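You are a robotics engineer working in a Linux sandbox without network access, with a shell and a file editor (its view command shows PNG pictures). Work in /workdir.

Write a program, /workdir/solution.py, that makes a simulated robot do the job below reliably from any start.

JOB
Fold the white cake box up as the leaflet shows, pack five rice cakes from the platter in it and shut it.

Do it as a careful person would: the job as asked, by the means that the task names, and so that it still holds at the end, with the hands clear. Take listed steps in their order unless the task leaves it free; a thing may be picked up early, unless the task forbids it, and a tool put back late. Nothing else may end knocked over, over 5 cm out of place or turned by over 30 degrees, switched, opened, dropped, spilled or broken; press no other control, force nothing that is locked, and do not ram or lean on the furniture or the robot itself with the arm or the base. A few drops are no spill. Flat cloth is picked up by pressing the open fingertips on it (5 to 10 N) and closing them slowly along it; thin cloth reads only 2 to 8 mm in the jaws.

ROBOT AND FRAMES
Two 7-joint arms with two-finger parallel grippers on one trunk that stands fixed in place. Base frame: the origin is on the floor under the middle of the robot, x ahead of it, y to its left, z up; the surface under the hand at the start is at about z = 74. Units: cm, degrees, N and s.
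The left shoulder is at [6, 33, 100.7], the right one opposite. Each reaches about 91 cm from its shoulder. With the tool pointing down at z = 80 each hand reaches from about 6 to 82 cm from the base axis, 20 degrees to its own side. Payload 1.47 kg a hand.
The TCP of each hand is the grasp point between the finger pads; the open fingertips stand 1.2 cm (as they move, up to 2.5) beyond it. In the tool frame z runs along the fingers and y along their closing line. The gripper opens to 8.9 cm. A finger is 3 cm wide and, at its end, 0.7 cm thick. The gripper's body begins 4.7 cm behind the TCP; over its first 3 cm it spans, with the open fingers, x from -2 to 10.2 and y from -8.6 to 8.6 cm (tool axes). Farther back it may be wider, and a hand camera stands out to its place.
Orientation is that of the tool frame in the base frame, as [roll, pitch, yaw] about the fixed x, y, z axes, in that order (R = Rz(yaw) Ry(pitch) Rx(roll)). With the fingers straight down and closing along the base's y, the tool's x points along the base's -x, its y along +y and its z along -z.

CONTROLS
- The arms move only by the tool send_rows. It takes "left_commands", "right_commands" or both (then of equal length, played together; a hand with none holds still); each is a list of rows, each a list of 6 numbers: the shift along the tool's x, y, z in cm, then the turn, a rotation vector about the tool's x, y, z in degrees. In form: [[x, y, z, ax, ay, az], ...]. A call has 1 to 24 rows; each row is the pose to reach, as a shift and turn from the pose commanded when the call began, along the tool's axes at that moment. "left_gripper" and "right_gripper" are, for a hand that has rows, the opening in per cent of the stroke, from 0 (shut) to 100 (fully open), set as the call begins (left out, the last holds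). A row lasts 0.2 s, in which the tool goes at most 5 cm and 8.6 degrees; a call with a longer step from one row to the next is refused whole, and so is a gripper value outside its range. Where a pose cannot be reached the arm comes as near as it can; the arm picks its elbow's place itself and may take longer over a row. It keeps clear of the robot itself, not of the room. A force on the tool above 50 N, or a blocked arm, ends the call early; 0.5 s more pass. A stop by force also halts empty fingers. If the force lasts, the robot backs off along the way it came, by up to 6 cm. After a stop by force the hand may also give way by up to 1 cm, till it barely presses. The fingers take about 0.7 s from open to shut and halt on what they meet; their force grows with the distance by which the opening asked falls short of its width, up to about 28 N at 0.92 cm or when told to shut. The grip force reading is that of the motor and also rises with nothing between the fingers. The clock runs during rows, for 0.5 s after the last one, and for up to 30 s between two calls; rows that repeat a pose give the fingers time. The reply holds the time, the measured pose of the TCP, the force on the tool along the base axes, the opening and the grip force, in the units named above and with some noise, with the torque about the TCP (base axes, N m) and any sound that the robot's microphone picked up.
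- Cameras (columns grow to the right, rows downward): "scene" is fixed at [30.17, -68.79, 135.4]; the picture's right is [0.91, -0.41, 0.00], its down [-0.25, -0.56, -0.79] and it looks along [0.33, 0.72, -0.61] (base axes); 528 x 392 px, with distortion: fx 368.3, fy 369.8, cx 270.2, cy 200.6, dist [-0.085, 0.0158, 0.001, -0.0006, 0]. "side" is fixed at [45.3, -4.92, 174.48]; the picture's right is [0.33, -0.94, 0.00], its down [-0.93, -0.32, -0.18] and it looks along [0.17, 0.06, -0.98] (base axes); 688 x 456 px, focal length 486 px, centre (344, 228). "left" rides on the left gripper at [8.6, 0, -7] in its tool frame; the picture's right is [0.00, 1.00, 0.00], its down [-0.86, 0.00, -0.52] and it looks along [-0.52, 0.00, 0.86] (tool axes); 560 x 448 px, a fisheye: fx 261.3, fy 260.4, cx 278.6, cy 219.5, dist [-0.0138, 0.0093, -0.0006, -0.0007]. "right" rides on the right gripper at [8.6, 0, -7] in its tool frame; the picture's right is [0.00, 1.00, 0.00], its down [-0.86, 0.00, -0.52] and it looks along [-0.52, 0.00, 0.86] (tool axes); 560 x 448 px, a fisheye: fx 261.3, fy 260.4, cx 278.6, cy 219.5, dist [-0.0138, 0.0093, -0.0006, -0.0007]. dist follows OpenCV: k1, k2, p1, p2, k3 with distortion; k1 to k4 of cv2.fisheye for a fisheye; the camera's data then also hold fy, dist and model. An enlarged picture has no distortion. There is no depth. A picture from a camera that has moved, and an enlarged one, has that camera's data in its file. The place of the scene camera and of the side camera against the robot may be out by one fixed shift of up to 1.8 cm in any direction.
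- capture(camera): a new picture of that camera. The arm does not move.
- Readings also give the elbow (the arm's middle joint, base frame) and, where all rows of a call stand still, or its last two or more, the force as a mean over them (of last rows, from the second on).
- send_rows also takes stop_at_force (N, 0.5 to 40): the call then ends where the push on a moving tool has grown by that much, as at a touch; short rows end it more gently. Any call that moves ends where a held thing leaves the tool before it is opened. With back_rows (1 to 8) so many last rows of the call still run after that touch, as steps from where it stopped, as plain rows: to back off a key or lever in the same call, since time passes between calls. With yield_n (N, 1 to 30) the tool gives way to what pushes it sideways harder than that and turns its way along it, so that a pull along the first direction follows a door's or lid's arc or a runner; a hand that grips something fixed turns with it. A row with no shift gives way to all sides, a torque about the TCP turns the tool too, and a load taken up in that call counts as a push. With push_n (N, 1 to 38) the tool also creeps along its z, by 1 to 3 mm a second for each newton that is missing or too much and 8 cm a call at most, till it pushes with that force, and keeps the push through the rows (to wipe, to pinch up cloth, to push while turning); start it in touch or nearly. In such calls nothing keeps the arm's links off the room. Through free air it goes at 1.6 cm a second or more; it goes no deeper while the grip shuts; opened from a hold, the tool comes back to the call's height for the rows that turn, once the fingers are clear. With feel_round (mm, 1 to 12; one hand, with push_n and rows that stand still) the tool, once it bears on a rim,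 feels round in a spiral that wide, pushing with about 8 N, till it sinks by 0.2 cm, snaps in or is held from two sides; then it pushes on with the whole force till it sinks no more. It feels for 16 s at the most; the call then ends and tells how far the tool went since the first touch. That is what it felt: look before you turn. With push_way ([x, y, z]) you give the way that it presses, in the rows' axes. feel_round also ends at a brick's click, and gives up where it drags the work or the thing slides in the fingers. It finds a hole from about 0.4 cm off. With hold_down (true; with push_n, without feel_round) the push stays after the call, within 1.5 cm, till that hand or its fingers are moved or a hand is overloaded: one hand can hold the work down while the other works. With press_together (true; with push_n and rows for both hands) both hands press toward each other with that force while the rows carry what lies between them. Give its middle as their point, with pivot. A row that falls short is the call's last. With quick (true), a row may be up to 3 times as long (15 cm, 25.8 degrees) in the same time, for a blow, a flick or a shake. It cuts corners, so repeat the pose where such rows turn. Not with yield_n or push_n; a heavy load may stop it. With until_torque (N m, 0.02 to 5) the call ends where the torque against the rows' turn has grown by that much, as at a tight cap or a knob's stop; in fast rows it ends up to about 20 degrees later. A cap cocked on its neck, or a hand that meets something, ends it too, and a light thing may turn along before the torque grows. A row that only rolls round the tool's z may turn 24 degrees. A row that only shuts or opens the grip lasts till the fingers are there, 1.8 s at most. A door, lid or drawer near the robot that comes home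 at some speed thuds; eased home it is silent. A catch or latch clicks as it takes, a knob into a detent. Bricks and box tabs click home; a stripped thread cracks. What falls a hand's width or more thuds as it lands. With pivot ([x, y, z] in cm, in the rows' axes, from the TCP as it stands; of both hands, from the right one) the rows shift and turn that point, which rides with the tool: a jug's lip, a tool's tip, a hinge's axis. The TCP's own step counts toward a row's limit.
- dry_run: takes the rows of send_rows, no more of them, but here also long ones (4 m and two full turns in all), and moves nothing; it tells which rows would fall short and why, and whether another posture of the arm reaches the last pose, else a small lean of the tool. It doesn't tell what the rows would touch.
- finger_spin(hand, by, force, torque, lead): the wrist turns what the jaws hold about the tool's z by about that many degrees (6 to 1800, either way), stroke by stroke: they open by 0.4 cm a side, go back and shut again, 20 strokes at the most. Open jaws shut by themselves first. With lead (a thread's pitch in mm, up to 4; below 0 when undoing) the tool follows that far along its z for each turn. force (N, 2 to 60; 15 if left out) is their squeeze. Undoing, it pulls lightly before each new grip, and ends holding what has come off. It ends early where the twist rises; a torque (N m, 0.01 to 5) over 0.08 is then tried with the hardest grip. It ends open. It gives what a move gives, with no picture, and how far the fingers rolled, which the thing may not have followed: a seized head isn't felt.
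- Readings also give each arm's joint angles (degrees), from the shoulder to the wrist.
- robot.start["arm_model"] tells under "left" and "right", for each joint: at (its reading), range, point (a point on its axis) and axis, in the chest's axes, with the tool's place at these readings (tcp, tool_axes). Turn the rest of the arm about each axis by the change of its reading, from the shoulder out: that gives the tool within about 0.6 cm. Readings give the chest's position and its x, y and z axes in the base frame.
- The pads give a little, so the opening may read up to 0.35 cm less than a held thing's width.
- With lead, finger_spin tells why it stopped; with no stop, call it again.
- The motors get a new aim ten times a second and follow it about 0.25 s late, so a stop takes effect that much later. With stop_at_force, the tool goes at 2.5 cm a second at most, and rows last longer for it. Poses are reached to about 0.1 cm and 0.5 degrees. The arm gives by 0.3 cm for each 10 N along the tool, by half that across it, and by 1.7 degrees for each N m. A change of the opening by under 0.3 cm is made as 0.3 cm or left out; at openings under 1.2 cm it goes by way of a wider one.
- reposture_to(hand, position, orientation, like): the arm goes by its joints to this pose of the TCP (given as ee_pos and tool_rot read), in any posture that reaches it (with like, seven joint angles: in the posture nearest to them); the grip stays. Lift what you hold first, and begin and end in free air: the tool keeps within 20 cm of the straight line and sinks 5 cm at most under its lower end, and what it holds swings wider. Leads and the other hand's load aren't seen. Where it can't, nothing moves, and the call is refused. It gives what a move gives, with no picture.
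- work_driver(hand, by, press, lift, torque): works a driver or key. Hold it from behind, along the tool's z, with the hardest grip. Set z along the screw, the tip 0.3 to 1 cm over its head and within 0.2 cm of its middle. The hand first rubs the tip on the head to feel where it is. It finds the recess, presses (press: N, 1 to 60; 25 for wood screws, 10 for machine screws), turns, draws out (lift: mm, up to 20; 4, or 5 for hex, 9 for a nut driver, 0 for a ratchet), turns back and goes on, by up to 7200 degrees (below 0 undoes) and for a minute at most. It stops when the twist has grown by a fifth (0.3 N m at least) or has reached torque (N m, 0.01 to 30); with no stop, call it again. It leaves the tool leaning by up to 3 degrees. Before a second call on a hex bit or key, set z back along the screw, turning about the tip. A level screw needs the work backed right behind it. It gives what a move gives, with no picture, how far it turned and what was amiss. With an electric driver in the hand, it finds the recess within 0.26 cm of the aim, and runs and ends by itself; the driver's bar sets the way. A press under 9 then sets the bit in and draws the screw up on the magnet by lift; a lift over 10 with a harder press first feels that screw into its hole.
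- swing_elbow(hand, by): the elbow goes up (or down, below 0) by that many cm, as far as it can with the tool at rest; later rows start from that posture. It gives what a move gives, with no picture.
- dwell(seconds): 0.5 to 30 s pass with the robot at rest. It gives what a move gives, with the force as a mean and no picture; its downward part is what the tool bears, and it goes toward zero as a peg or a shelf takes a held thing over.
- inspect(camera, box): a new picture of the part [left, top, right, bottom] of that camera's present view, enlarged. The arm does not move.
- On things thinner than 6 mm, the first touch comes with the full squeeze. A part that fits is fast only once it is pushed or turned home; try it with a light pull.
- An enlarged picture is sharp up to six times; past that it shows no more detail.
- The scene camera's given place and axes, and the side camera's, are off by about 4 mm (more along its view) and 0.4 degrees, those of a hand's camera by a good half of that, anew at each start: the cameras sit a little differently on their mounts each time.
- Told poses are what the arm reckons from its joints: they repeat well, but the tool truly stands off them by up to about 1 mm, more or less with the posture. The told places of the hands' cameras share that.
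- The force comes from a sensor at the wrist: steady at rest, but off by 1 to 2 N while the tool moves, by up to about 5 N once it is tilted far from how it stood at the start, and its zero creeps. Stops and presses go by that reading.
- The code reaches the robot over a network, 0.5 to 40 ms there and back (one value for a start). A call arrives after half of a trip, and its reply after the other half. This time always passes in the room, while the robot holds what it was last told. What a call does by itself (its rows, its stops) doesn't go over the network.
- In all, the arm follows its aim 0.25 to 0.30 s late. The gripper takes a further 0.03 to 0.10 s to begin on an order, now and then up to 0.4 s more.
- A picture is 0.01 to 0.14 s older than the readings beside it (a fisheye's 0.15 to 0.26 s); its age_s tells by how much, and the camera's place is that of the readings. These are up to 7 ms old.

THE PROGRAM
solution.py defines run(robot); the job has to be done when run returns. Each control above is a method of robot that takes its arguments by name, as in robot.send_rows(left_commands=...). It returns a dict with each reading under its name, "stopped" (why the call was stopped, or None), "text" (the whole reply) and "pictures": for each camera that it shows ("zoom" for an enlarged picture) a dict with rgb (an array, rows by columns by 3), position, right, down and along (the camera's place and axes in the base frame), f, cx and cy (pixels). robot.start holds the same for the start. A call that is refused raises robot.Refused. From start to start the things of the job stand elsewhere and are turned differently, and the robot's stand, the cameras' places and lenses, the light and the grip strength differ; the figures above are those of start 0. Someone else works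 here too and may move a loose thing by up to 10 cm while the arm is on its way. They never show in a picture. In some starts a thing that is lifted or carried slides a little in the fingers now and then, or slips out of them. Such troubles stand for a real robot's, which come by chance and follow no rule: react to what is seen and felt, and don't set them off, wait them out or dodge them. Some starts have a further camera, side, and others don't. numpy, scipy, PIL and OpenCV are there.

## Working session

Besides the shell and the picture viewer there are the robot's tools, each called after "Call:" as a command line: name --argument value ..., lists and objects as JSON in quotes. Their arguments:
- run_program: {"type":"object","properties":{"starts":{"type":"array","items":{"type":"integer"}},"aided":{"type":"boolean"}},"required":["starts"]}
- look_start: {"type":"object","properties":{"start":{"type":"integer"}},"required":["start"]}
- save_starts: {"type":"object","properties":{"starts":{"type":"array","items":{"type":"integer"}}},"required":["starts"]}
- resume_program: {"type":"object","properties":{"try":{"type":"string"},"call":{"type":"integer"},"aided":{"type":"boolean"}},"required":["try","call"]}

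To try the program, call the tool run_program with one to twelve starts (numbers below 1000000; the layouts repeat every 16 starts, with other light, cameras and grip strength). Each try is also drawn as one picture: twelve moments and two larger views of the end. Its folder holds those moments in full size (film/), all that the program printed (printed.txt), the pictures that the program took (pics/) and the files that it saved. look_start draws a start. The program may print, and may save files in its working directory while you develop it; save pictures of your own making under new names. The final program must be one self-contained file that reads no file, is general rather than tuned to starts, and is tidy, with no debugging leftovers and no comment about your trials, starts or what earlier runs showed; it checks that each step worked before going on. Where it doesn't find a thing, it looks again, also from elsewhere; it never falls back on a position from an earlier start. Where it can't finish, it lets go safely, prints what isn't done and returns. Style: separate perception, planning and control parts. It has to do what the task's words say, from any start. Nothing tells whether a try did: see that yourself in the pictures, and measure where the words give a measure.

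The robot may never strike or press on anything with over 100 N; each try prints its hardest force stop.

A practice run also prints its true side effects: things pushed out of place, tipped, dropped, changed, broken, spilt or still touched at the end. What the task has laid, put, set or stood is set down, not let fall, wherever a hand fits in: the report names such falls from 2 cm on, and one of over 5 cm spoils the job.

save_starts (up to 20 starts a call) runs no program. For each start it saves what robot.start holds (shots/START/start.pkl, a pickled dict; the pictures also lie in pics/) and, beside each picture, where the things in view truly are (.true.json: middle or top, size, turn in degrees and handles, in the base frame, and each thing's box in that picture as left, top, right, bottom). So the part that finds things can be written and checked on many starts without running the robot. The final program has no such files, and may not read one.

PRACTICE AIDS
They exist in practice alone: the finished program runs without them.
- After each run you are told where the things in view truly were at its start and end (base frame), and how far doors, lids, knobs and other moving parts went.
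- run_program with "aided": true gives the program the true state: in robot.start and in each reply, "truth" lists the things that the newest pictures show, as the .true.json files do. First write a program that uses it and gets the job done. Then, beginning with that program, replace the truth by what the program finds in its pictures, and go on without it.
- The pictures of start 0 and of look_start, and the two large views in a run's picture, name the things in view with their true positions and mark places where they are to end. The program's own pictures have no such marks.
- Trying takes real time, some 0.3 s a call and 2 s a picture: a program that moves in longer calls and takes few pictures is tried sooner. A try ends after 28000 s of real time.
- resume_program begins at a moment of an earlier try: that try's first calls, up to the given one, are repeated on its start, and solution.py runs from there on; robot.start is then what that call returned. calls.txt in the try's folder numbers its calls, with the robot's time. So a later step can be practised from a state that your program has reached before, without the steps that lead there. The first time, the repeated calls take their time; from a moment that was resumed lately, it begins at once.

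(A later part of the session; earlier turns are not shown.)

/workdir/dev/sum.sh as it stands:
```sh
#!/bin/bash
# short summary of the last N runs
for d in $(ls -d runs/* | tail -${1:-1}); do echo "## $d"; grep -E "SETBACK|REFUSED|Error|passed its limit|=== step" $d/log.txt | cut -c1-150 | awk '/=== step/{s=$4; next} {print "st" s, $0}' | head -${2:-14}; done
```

Call:
run_program --starts '[0,2,3,4,5,7]' --aided true

```text
start 0: the program ran to its end; ended at 968 s after 540 calls; force stops 0; side effects: none; picture: runs/059_start0/film.png
truly, at the start (base frame, cm): white cake box middle [65.1, -12.0, 74.1], turned 126.0 degrees; rice cake middle [62.5, 15.6, 76.1], turned -145.0 degrees; white cake box inside top [64.9, -12.1, 74.3], turned 126.0 degrees; rice cake middle [70.6, 16.1, 76.1], turned -78.0 degrees; rice cake middle [59.5, 23.1, 76.1], turned 148.0 degrees; rice cake middle [72.6, 24.0, 76.1], turned -11.0 degrees; rice cake middle [65.8, 28.3, 76.1], turned 56.0 degrees; white cake box right back ear middle [50.0, -9.3, 74.1], turned to 0.0 degrees (shut 90.0, open 0.0); white cake box right lid wing middle [42.2, -16.2, 74.1], turned to 0.0 degrees (shut 90.0, open 0.0); white cake box back wall middle [56.5, -18.2, 74.1], turned to -0.0 degrees (shut 90.0, open 0.0); white cake box right side middle [58.6, -3.1, 74.1], turned to -0.0 degrees (shut 90.0, open 0.0); white cake box lid middle [48.3, -24.1, 74.1], turned to 0.0 degrees (shut 90.0, open 0.0); platter middle [66.2, 21.4, 74.5], turned -32.0 degrees; white cake box lid flap middle [40.6, -29.8, 74.1], turned to 0.0 degrees (shut 90.0, open 0.0); white cake box left back ear middle [63.0, -27.1, 74.1], turned to 0.0 degrees (shut 90.0, open 0.0); white cake box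 right front ear middle [67.3, 3.2, 74.1], turned to -0.0 degrees (shut 90.0, open 0.0)
truly, at the end (base frame, cm): white cake box middle [48.2, -2.7, 74.1], turned 165.0 degrees; rice cake middle [51.3, -7.4, 75.4], turned 148.0 degrees; white cake box inside top [48.1, -2.9, 74.3], turned 165.0 degrees; rice cake middle [43.5, -5.2, 75.4], turned -145.0 degrees; rice cake middle [53.2, -1.2, 75.4], turned 41.0 degrees; rice cake middle [44.8, 1.2, 75.4], turned -78.0 degrees; rice cake middle [48.2, -3.4, 75.4], turned -10.0 degrees; white cake box left back ear middle [51.8, -11.9, 76.6], turned to 89.5 degrees (shut 90.0, open 0.0); white cake box back wall middle [46.0, -10.6, 76.6], turned to 89.0 degrees (shut 90.0, open 0.0); white cake box lid middle [48.0, -3.3, 78.9], turned to 91.6 degrees (shut 90.0, open 0.0); white cake box wall top middle [50.2, 4.9, 79.0], turned to 83.0 degrees (shut 90.0, open 0.0); white cake box left lid wing middle [55.8, -5.1, 77.0], turned to 95.1 degrees (shut 90.0, open 0.0); white cake box left side middle [56.5, -5.0, 76.6], turned to 89.2 degrees (shut 90.0, open 0.0); white cake box front wall middle [50.3, 5.2, 76.6], turned to 89.4 degrees (shut 90.0, open 0.0); white cake box right front ear middle [44.7, 6.4, 76.6], turned to 89.6 degrees (shut 90.0, open 0.0); white cake box inner wall middle [50.1, 4.5, 76.7], turned to 96.1 degrees (shut 90.0, open 0.0)
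truly, parts that move: white cake box right back ear turns from 90 (shut) to 0 (open) degrees: 0 at the start, -14.2 to 148.8 on the way, 89.5 at the end; white cake box right lid wing turns from 90 (shut) to 0 (open) degrees: 0 at the start, 0 to 151.5 on the way, 89.9 at the end; white cake box back wall turns from 90 (shut) to 0 (open) degrees: -0 at the start, -0.1 to 90.5 on the way, 89 at the end; white cake box right side turns from 90 (shut) to 0 (open) degrees: -0 at the start, -0 to 141.4 on the way, 89.4 at the end; white cake box lid turns from 90 (shut) to 0 (open) degrees: 0 at the start, -1.1 to 91.6 on the way, 91.6 at the end; white cake box lid flap turns from 90 (shut) to 0 (open) degrees: 0 at the start, 0 to 111.6 on the way, 88.4 at the end; white cake box left back ear turns from 90 (shut) to 0 (open) degrees: 0 at the start, -10.3 to 146.1 on the way, 89.5 at the end; white cake box right front ear turns from 90 (shut) to 0 (open) degrees: -0 at the start, -14.2 to 148.6 on the way, 89.6 at the end
fold up side wall 1: the holding finger finds nothing to press on
calls 540 real 564 s clicks 2 front=89 top=83 inner=96 back=89 lid=92 flap=88 s+=89 w+=90 e++=90 e+-=90 s-=89 w-=95 e-+=90 e--=90

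start 2: the program ran to its end; ended at 1066 s after 585 calls; force stops 1, the hardest at 50 N; side effects: none; picture: runs/059_start2/film.png
truly, at the start (base frame, cm): white cake box middle [42.6, 0.2, 74.1], turned -85.0 degrees; rice cake middle [50.0, 35.7, 76.1], turned 47.0 degrees; white cake box inside top [42.7, 0.2, 74.3], turned -85.0 degrees; rice cake middle [42.2, 33.6, 76.1], turned 114.0 degrees; rice cake middle [54.5, 29.0, 76.1], turned -20.0 degrees; rice cake middle [41.8, 25.5, 76.1], turned -179.0 degrees; rice cake middle [49.4, 22.6, 76.1], turned -112.0 degrees; white cake box back wall middle [53.1, 1.1, 74.1], turned to 0.0 degrees (shut 90.0, open 0.0); white cake box right side middle [43.5, -10.9, 74.1], turned to -0.0 degrees (shut 90.0, open 0.0); white cake box right back ear middle [54.0, -9.9, 74.1], turned to 0.0 degrees (shut 90.0, open 0.0); white cake box left side middle [41.6, 11.2, 74.1], turned to -0.0 degrees (shut 90.0, open 0.0); white cake box front wall middle [32.0, -0.8, 74.1], turned to -0.0 degrees (shut 90.0, open 0.0); white cake box left back ear middle [52.1, 12.1, 74.1], turned to 0.0 degrees (shut 90.0, open 0.0); white cake box wall top middle [29.3, -1.0, 74.1], turned to -0.0 degrees (shut 90.0, open 0.0); white cake box right front ear middle [32.8, -11.8, 74.1], turned to -0.0 degrees (shut 90.0, open 0.0); white cake box lid middle [63.1, 2.0, 74.1], turned to 0.0 degrees (shut 90.0, open 0.0)
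truly, at the end (base frame, cm): white cake box middle [49.1, -2.7, 74.1], turned 168.0 degrees; rice cake middle [52.8, -7.8, 75.4], turned -176.0 degrees; white cake box inside top [49.0, -2.9, 74.3], turned 168.0 degrees; rice cake middle [44.6, -5.8, 75.4], turned 104.0 degrees; rice cake middle [54.0, -1.3, 75.4], turned -114.0 degrees; rice cake middle [45.5, 0.5, 75.4], turned 35.0 degrees; rice cake middle [48.9, -3.5, 75.4], turned -34.0 degrees; white cake box lid flap middle [44.8, -22.2, 89.2], turned to 65.6 degrees (shut 90.0, open 0.0); white cake box left lid wing middle [53.6, -19.7, 82.3], turned to 94.3 degrees (shut 90.0, open 0.0); white cake box lid middle [45.4, -19.3, 81.1], turned to 53.7 degrees (shut 90.0, open 0.0); white cake box right lid wing middle [37.8, -16.2, 82.3], turned to 91.0 degrees (shut 90.0, open 0.0); white cake box left back ear middle [53.2, -11.8, 76.6], turned to 87.3 degrees (shut 90.0, open 0.0); white cake box wall top middle [50.7, 4.9, 79.0], turned to 86.5 degrees (shut 90.0, open 0.0); white cake box back wall middle [46.8, -13.1, 74.3], turned to 4.7 degrees (shut 90.0, open 0.0); platter middle [47.6, 29.3, 74.5], turned 160.0 degrees; white cake box right back ear middle [41.5, -9.2, 76.6], turned to 87.8 degrees (shut 90.0, open 0.0)
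truly, parts that move: white cake box back wall turns from 90 (shut) to 0 (open) degrees: 0 at the start, -0.1 to 4.7 on the way, 4.7 at the end; white cake box right side turns from 90 (shut) to 0 (open) degrees: -0 at the start, -0 to 142.4 on the way, 89.1 at the end; white cake box right back ear turns from 90 (shut) to 0 (open) degrees: 0 at the start, -17.5 to 147.6 on the way, 87.8 at the end; white cake box left side turns from 90 (shut) to 0 (open) degrees: -0 at the start, -0 to 142.6 on the way, 89.1 at the end; white cake box front wall turns from 90 (shut) to 0 (open) degrees: -0 at the start, -0 to 90.8 on the way, 89.4 at the end; white cake box left back ear turns from 90 (shut) to 0 (open) degrees: 0 at the start, -18.1 to 147.1 on the way, 87.3 at the end; white cake box wall top turns from 90 (shut) to 0 (open) degrees: -0 at the start, -0 to 98.2 on the way, 86.5 at the end; white cake box right front ear turns from 90 (shut) to 0 (open) degrees: -0 at the start, -17.6 to 148.1 on the way, 89.6 at the end
fold up side wall 1: stopped in row 2 (right hand): the force on the tool passed its limit at 50 N (the readings are from after the stop); the commanded pose is now the measured one
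fold in the left wing: the edge slipped off the finger
pack cake 3: the cake has moved
shut the lid: a finger met something on its way
calls 585 real 633 s clicks 2 front=89 top=86 inner=93 back=5 lid=54 flap=66 s+=89 w+=91 e++=88 e+-=90 s-=89 w-=94 e-+=87 e--=90

start 3: the program ran to its end; ended at 1048 s after 580 calls; force stops 0; side effects: none; picture: runs/059_start3/film.png
truly, at the start (base frame, cm): white cake box middle [60.0, -8.1, 74.1], turned 156.0 degrees; rice cake middle [48.6, 30.2, 76.1], turned 53.0 degrees; white cake box inside top [59.9, -8.2, 74.3], turned 156.0 degrees; rice cake middle [53.7, 23.9, 76.1], turned -14.0 degrees; rice cake middle [41.4, 19.2, 76.1], turned -173.0 degrees; rice cake middle [49.2, 17.1, 76.1], turned -106.0 degrees; rice cake middle [41.0, 27.3, 76.1], turned 120.0 degrees; white cake box right side middle [49.9, -3.5, 74.1], turned to -0.0 degrees (shut 90.0, open 0.0); white cake box right back ear middle [45.6, -13.1, 74.1], turned to 0.0 degrees (shut 90.0, open 0.0); white cake box right front ear middle [54.3, 6.3, 74.1], turned to -0.0 degrees (shut 90.0, open 0.0); white cake box back wall middle [55.6, -17.7, 74.1], turned to -0.0 degrees (shut 90.0, open 0.0); white cake box front wall middle [64.3, 1.6, 74.1], turned to -0.0 degrees (shut 90.0, open 0.0); white cake box right lid wing middle [42.2, -23.0, 74.1], turned to 0.0 degrees (shut 90.0, open 0.0); white cake box wall top middle [65.4, 4.1, 74.1], turned to -0.0 degrees (shut 90.0, open 0.0); white cake box inner wall middle [66.5, 6.6, 74.1], turned to -0.0 degrees (shut 90.0, open 0.0); platter middle [46.8, 23.5, 74.5], turned 166.0 degrees
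truly, at the end (base frame, cm): white cake box middle [48.0, -3.2, 74.1], turned 165.0 degrees; rice cake middle [51.5, -7.9, 75.4], turned 121.0 degrees; white cake box inside top [48.0, -3.4, 74.3], turned 165.0 degrees; rice cake middle [43.3, -5.8, 75.4], turned -170.0 degrees; rice cake middle [53.0, -1.7, 75.4], turned 38.0 degrees; rice cake middle [44.8, 0.6, 75.4], turned -106.0 degrees; rice cake middle [48.1, -3.8, 75.4], turned -13.0 degrees; white cake box left back ear middle [51.8, -12.3, 76.6], turned to 89.5 degrees (shut 90.0, open 0.0); white cake box back wall middle [46.0, -11.2, 76.6], turned to 88.6 degrees (shut 90.0, open 0.0); platter middle [46.8, 23.5, 74.5], turned 166.0 degrees; white cake box lid middle [47.9, -3.8, 78.6], turned to 93.8 degrees (shut 90.0, open 0.0); white cake box wall top middle [50.0, 4.4, 79.0], turned to 85.3 degrees (shut 90.0, open 0.0); white cake box left lid wing middle [55.7, -5.6, 76.8], turned to 96.4 degrees (shut 90.0, open 0.0); white cake box left side middle [56.4, -5.4, 76.6], turned to 89.6 degrees (shut 90.0, open 0.0); white cake box right back ear middle [40.3, -9.3, 76.6], turned to 89.5 degrees (shut 90.0, open 0.0); white cake box front wall middle [50.1, 4.7, 76.6], turned to 89.4 degrees (shut 90.0, open 0.0)
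truly, parts that move: white cake box right side turns from 90 (shut) to 0 (open) degrees: -0 at the start, -0 to 142.9 on the way, 89.6 at the end; white cake box right back ear turns from 90 (shut) to 0 (open) degrees: 0 at the start, -19 to 149.2 on the way, 89.5 at the end; white cake box right front ear turns from 90 (shut) to 0 (open) degrees: -0 at the start, -19 to 146.5 on the way, 89.6 at the end; white cake box back wall turns from 90 (shut) to 0 (open) degrees: -0 at the start, -0.1 to 90.5 on the way, 88.6 at the end; white cake box front wall turns from 90 (shut) to 0 (open) degrees: -0 at the start, -0 to 90.9 on the way, 89.4 at the end; white cake box right lid wing turns from 90 (shut) to 0 (open) degrees: 0 at the start, 0 to 155.9 on the way, 92.5 at the end; white cake box wall top turns from 90 (shut) to 0 (open) degrees: -0 at the start, -0 to 98.2 on the way, 85.3 at the end; white cake box inner wall turns from 90 (shut) to 0 (open) degrees: -0 at the start, -0 to 108.1 on the way, 93.8 at the end
pack cake 1: the cake isn't between the fingers
pack cake 1: the cake isn't between the fingers
pack cake 2: the cake isn't between the fingers
calls 580 real 610 s clicks 2 front=89 top=85 inner=94 back=89 lid=94 flap=86 s+=90 w+=92 e++=90 e+-=90 s-=90 w-=96 e-+=90 e--=90

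start 4: the program ran to its end; ended at 1047 s after 577 calls; force stops 0; side effects: none; picture: runs/059_start4/film.png
truly, at the start (base frame, cm): white cake box middle [49.0, -1.0, 74.1], turned -125.0 degrees; rice cake middle [42.7, 34.8, 76.1], turned 136.0 degrees; white cake box inside top [49.1, -1.1, 74.3], turned -125.0 degrees; rice cake middle [49.6, 39.0, 76.1], turned 69.0 degrees; rice cake middle [55.8, 33.8, 76.1], turned -23.0 degrees; rice cake middle [44.6, 26.9, 76.1], turned -157.0 degrees; rice cake middle [52.7, 26.3, 76.1], turned -90.0 degrees; platter middle [49.1, 32.2, 74.5], turned -111.0 degrees; white cake box front wall middle [40.3, 5.1, 74.1], turned to -0.0 degrees (shut 90.0, open 0.0); white cake box wall top middle [38.1, 6.6, 74.1], turned to -0.0 degrees (shut 90.0, open 0.0); white cake box right side middle [42.6, -10.1, 74.1], turned to -0.0 degrees (shut 90.0, open 0.0); white cake box left side middle [55.3, 8.0, 74.1], turned to -0.0 degrees (shut 90.0, open 0.0); white cake box inner wall middle [35.9, 8.2, 74.1], turned to -0.0 degrees (shut 90.0, open 0.0); white cake box right front ear middle [33.8, -3.9, 74.1], turned to -0.0 degrees (shut 90.0, open 0.0); white cake box back wall middle [57.6, -7.1, 74.1], turned to -0.0 degrees (shut 90.0, open 0.0); white cake box left front ear middle [46.5, 14.2, 74.1], turned to -0.0 degrees (shut 90.0, open 0.0)
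truly, at the end (base frame, cm): white cake box middle [48.3, -2.7, 74.1], turned 165.0 degrees; rice cake middle [51.7, -7.5, 75.4], turned 121.0 degrees; white cake box inside top [48.2, -2.9, 74.3], turned 165.0 degrees; rice cake middle [43.3, -5.3, 75.4], turned -169.0 degrees; rice cake middle [53.1, -1.3, 75.4], turned 38.0 degrees; rice cake middle [45.1, 0.9, 75.4], turned -90.0 degrees; rice cake middle [48.4, -3.3, 75.4], turned -38.0 degrees; white cake box left back ear middle [52.0, -11.8, 76.6], turned to 89.5 degrees (shut 90.0, open 0.0); white cake box back wall middle [46.2, -10.6, 76.6], turned to 89.4 degrees (shut 90.0, open 0.0); white cake box wall top middle [50.3, 4.9, 79.0], turned to 87.9 degrees (shut 90.0, open 0.0); white cake box lid middle [48.1, -3.2, 78.8], turned to 91.9 degrees (shut 90.0, open 0.0); white cake box left lid wing middle [56.0, -5.0, 76.9], turned to 92.3 degrees (shut 90.0, open 0.0); platter middle [49.1, 32.2, 74.5], turned -111.0 degrees; white cake box left side middle [56.6, -4.9, 76.6], turned to 89.3 degrees (shut 90.0, open 0.0); white cake box front wall middle [50.3, 5.2, 76.6], turned to 89.4 degrees (shut 90.0, open 0.0); white cake box right front ear middle [44.7, 6.4, 76.6], turned to 89.6 degrees (shut 90.0, open 0.0)
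truly, parts that move: white cake box front wall turns from 90 (shut) to 0 (open) degrees: -0 at the start, -0 to 90.8 on the way, 89.4 at the end; white cake box wall top turns from 90 (shut) to 0 (open) degrees: -0 at the start, -0 to 98.9 on the way, 87.9 at the end; white cake box right side turns from 90 (shut) to 0 (open) degrees: -0 at the start, -0 to 143 on the way, 89.7 at the end; white cake box left side turns from 90 (shut) to 0 (open) degrees: -0 at the start, -0 to 143 on the way, 89.3 at the end; white cake box inner wall turns from 90 (shut) to 0 (open) degrees: -0 at the start, -0 to 108.1 on the way, 91.3 at the end; white cake box right front ear turns from 90 (shut) to 0 (open) degrees: -0 at the start, -19.3 to 147 on the way, 89.6 at the end; white cake box back wall turns from 90 (shut) to 0 (open) degrees: -0 at the start, -0.1 to 90.5 on the way, 89.4 at the end; white cake box left front ear turns from 90 (shut) to 0 (open) degrees: -0 at the start, -19.2 to 147.3 on the way, 89.6 at the end
fold in the left wing: the edge slipped off the finger
pack cake 2: the cake has moved
pack cake 4: the cake isn't between the fingers
calls 577 real 600 s clicks 2 front=89 top=88 inner=91 back=89 lid=92 flap=88 s+=90 w+=94 e++=90 e+-=90 s-=89 w-=92 e-+=90 e--=90

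start 5: the program ran to its end; ended at 1156 s after 616 calls; force stops 0; side effects: none; picture: runs/059_start5/film.png
truly, at the start (base frame, cm): white cake box middle [46.6, -9.8, 74.1], turned -116.0 degrees; rice cake middle [39.7, 32.2, 76.1], turned 102.0 degrees; white cake box inside top [46.8, -9.8, 74.3], turned -116.0 degrees; rice cake middle [46.4, 20.9, 76.1], turned -99.0 degrees; rice cake middle [39.0, 24.1, 76.1], turned -166.0 degrees; rice cake middle [51.8, 27.0, 76.1], turned -32.0 degrees; rice cake middle [47.6, 33.9, 76.1], turned 35.0 degrees; white cake box left side middle [51.5, 0.1, 74.1], turned to -0.0 degrees (shut 90.0, open 0.0); white cake box left front ear middle [41.9, 4.9, 74.1], turned to -0.0 degrees (shut 90.0, open 0.0); white cake box front wall middle [37.1, -5.1, 74.1], turned to -0.0 degrees (shut 90.0, open 0.0); white cake box wall top middle [34.7, -3.8, 74.1], turned to -0.0 degrees (shut 90.0, open 0.0); white cake box inner wall middle [32.3, -2.6, 74.1], turned to -0.0 degrees (shut 90.0, open 0.0); white cake box left back ear middle [60.9, -4.6, 74.1], turned to 0.0 degrees (shut 90.0, open 0.0); white cake box back wall middle [56.1, -14.5, 74.1], turned to -0.0 degrees (shut 90.0, open 0.0); platter middle [44.9, 27.6, 74.5], turned 14.0 degrees; white cake box right side middle [41.7, -19.7, 74.1], turned to -0.0 degrees (shut 90.0, open 0.0)
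truly, at the end (base frame, cm): white cake box middle [48.4, -2.8, 74.1], turned 166.0 degrees; rice cake middle [51.6, -7.6, 75.4], turned -165.0 degrees; white cake box inside top [48.4, -2.9, 74.3], turned 166.0 degrees; rice cake middle [43.7, -5.7, 75.4], turned 86.0 degrees; rice cake middle [53.1, -1.3, 75.4], turned -98.0 degrees; rice cake middle [44.7, 0.8, 75.4], turned 21.0 degrees; rice cake middle [48.2, -3.5, 75.4], turned -31.0 degrees; white cake box left back ear middle [52.4, -11.8, 76.6], turned to 89.6 degrees (shut 90.0, open 0.0); white cake box back wall middle [46.5, -10.7, 76.6], turned to 90.0 degrees (shut 90.0, open 0.0); white cake box wall top middle [50.2, 4.9, 79.0], turned to 85.5 degrees (shut 90.0, open 0.0); white cake box lid middle [48.3, -3.2, 78.8], turned to 91.1 degrees (shut 90.0, open 0.0); platter middle [44.9, 27.6, 74.5], turned 14.0 degrees; white cake box left lid wing middle [56.2, -4.9, 77.0], turned to 92.9 degrees (shut 90.0, open 0.0); white cake box right back ear middle [40.7, -9.0, 76.6], turned to 89.6 degrees (shut 90.0, open 0.0); white cake box left side middle [56.8, -4.8, 76.6], turned to 89.3 degrees (shut 90.0, open 0.0); white cake box front wall middle [50.3, 5.2, 76.6], turned to 89.4 degrees (shut 90.0, open 0.0)
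truly, parts that move: white cake box left side turns from 90 (shut) to 0 (open) degrees: -0 at the start, -0 to 141.3 on the way, 89.3 at the end; white cake box left front ear turns from 90 (shut) to 0 (open) degrees: -0 at the start, -14.1 to 146.3 on the way, 89.6 at the end; white cake box front wall turns from 90 (shut) to 0 (open) degrees: -0 at the start, -0 to 91.1 on the way, 89.4 at the end; white cake box wall top turns from 90 (shut) to 0 (open) degrees: -0 at the start, -0 to 98.4 on the way, 85.5 at the end; white cake box inner wall turns from 90 (shut) to 0 (open) degrees: -0 at the start, -0 to 108.5 on the way, 93.7 at the end; white cake box left back ear turns from 90 (shut) to 0 (open) degrees: 0 at the start, -14.1 to 147 on the way, 89.6 at the end; white cake box back wall turns from 90 (shut) to 0 (open) degrees: -0 at the start, -0.2 to 90.5 on the way, 90 at the end; white cake box right side turns from 90 (shut) to 0 (open) degrees: -0 at the start, -0 to 140.5 on the way, 89.3 at the end
fold in the right wing: the edge slipped off the finger
fold in the left wing: the edge slipped off the finger
calls 616 real 699 s clicks 2 front=89 top=86 inner=94 back=90 lid=91 flap=89 s+=89 w+=91 e++=90 e+-=90 s-=89 w-=93 e-+=90 e--=90

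start 7: the program ran to its end; ended at 1191 s after 658 calls; force stops 0; side effects: none; picture: runs/059_start7/film.png
truly, at the start (base frame, cm): white cake box middle [56.7, -8.0, 74.1], turned -169.0 degrees; rice cake middle [51.6, 15.8, 76.1], turned -143.0 degrees; white cake box inside top [56.7, -8.1, 74.3], turned -169.0 degrees; rice cake middle [47.1, 22.6, 76.1], turned 150.0 degrees; rice cake middle [52.2, 28.9, 76.1], turned 83.0 degrees; rice cake middle [59.8, 26.1, 76.1], turned 16.0 degrees; rice cake middle [59.4, 18.0, 76.1], turned -76.0 degrees; platter middle [54.0, 22.3, 74.5], turned -164.0 degrees; white cake box right side middle [45.8, -10.0, 74.1], turned to -0.0 degrees (shut 90.0, open 0.0); white cake box right front ear middle [43.8, 0.6, 74.1], turned to -0.0 degrees (shut 90.0, open 0.0); white cake box inner wall middle [53.7, 7.8, 74.1], turned to -0.0 degrees (shut 90.0, open 0.0); white cake box right back ear middle [47.8, -20.3, 74.1], turned to 0.0 degrees (shut 90.0, open 0.0); white cake box wall top middle [54.2, 5.1, 74.1], turned to -0.0 degrees (shut 90.0, open 0.0); white cake box front wall middle [54.7, 2.4, 74.1], turned to -0.0 degrees (shut 90.0, open 0.0); white cake box back wall middle [58.6, -18.4, 74.1], turned to -0.0 degrees (shut 90.0, open 0.0); white cake box right lid wing middle [50.7, -30.4, 74.1], turned to 0.0 degrees (shut 90.0, open 0.0)
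truly, at the end (base frame, cm): white cake box middle [48.2, -2.7, 74.1], turned 165.0 degrees; rice cake middle [51.3, -7.6, 75.4], turned 150.0 degrees; white cake box inside top [48.2, -2.8, 74.3], turned 165.0 degrees; rice cake middle [43.3, -5.3, 75.4], turned -144.0 degrees; rice cake middle [53.0, -1.2, 75.4], turned 68.0 degrees; rice cake middle [44.9, 1.1, 75.4], turned -77.0 degrees; rice cake middle [48.1, -3.2, 75.4], turned 15.0 degrees; white cake box left back ear middle [51.9, -11.8, 76.6], turned to 89.5 degrees (shut 90.0, open 0.0); platter middle [54.0, 22.3, 74.5], turned -164.0 degrees; white cake box back wall middle [46.0, -10.6, 76.6], turned to 89.0 degrees (shut 90.0, open 0.0); white cake box lid middle [48.1, -3.2, 78.9], turned to 91.0 degrees (shut 90.0, open 0.0); white cake box wall top middle [50.3, 4.9, 79.0], turned to 82.9 degrees (shut 90.0, open 0.0); white cake box left lid wing middle [56.0, -5.1, 77.1], turned to 91.9 degrees (shut 90.0, open 0.0); white cake box left side middle [56.6, -5.0, 76.6], turned to 89.1 degrees (shut 90.0, open 0.0); white cake box front wall middle [50.4, 5.2, 76.6], turned to 89.4 degrees (shut 90.0, open 0.0); white cake box right front ear middle [44.7, 6.4, 76.6], turned to 89.6 degrees (shut 90.0, open 0.0)
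truly, parts that move: white cake box right side turns from 90 (shut) to 0 (open) degrees: -0 at the start, -0 to 142.8 on the way, 89.1 at the end; white cake box right front ear turns from 90 (shut) to 0 (open) degrees: -0 at the start, -18.6 to 147.4 on the way, 89.6 at the end; white cake box inner wall turns from 90 (shut) to 0 (open) degrees: -0 at the start, -0 to 107.3 on the way, 96.2 at the end; white cake box right back ear turns from 90 (shut) to 0 (open) degrees: 0 at the start, -18.6 to 148.8 on the way, 89.5 at the end; white cake box wall top turns from 90 (shut) to 0 (open) degrees: -0 at the start, -0 to 98.1 on the way, 82.9 at the end; white cake box front wall turns from 90 (shut) to 0 (open) degrees: -0 at the start, -0 to 90.9 on the way, 89.4 at the end; white cake box back wall turns from 90 (shut) to 0 (open) degrees: -0 at the start, -0.1 to 90.5 on the way, 89 at the end; white cake box right lid wing turns from 90 (shut) to 0 (open) degrees: 0 at the start, 0 to 151.4 on the way, 89.8 at the end
fold up side wall 1: the edge slipped off the finger
fold in the left front ear: the holding finger finds nothing to press on
fold in the left front ear: the holding finger finds nothing to press on
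fold in the left front ear: the holding finger finds nothing to press on
fold in the left wing: the edge slipped off the finger
calls 658 real 662 s clicks 2 front=89 top=83 inner=96 back=89 lid=91 flap=89 s+=89 w+=90 e++=90 e+-=90 s-=89 w-=92 e-+=90 e--=90
```

```bash
cd /workdir && bash dev/sum.sh 6 20; cat runs/059_start2/printed.txt; grep -n "=== step" runs/059_start2/log.txt | cut -c1-200
```

```text
## runs/059_start0
st1 [22] SETBACK the holding finger finds nothing to press on 
## runs/059_start2
st1 [27]     lift_edge<fold_by_edge l p[-10.33   0.02   2.22] F[0.9 0.2 1.3] w6.03/0.3 H0  !! stopped in row 2 (right hand): the force on the tool passed 
st1 [27] SETBACK stopped in row 2 (right hand): the force on the tool passed its limit at 50 N (the readings are from after the stop); the commanded pose 
st9 [294] SETBACK the edge slipped off the finger 
st15 [482] SETBACK the cake has moved 
st18 [580] SETBACK a finger met something on its way 
## runs/059_start3
st13 [373] SETBACK the cake isn't between the fingers 
st13 [396] SETBACK the cake isn't between the fingers 
st14 [446] SETBACK the cake isn't between the fingers 
## runs/059_start4
st9 [273] SETBACK the edge slipped off the finger 
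st14 [415] SETBACK the cake has moved 
st16 [487] SETBACK the cake isn't between the fingers 
## runs/059_start5
st2 [82] SETBACK the box isn't seen ['0.31/6', '0.32/6', '0.33/6', '0.31/6', '0.33/6', '0.31/6']
st8 [272] SETBACK the edge slipped off the finger 
st9 [343] SETBACK the edge slipped off the finger 
st9 [376] SETBACK the box isn't seen ['0.42/30', '0.43/33', '0.43/33']
## runs/059_start7
st1 [34] SETBACK the edge slipped off the finger 
st4 [157] SETBACK the holding finger finds nothing to press on 
st4 [175] SETBACK the holding finger finds nothing to press on 
st4 [193] SETBACK the holding finger finds nothing to press on 
st9 [388] SETBACK the edge slipped off the finger 
fold up side wall 1: stopped in row 2 (right hand): the force on the tool passed its limit at 50 N (the readings are from after the stop); the commanded pose is now the measured one
fold in the left wing: the edge slipped off the finger
pack cake 3: the cake has moved
shut the lid: a finger met something on its way
calls 585 real 633 s clicks 2 front=89 top=86 inner=93 back=5 lid=54 flap=66 s+=89 w+=91 e++=88 e+-=90 s-=89 w-=94 e-+=87 e--=90
1:[0] === step 0 find the blank and the platter
8:[10] === step 1 fold up side wall 1
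64:[60] === step 2 fold up side wall 2
105:[101] === step 3 fold in the right front ear
127:[121] === step 4 fold in the left front ear
154:[146] === step 5 fold in the right back ear
179:[169] === step 6 fold in the left back ear
203:[192] === step 7 roll the front wall over its ears
248:[235] === step 8 fold in the right wing
288:[275] === step 9 fold in the left wing
343:[326] === step 10 fold in the flap
374:[355] === step 11 lift the lid
398:[378] === step 12 raise the lid
443:[424] === step 13 pack cake 1
472:[450] === step 14 pack cake 2
501:[475] === step 15 pack cake 3
549:[514] === step 16 pack cake 4
577:[538] === step 17 pack cake 5
605:[562] === step 18 shut the lid
```

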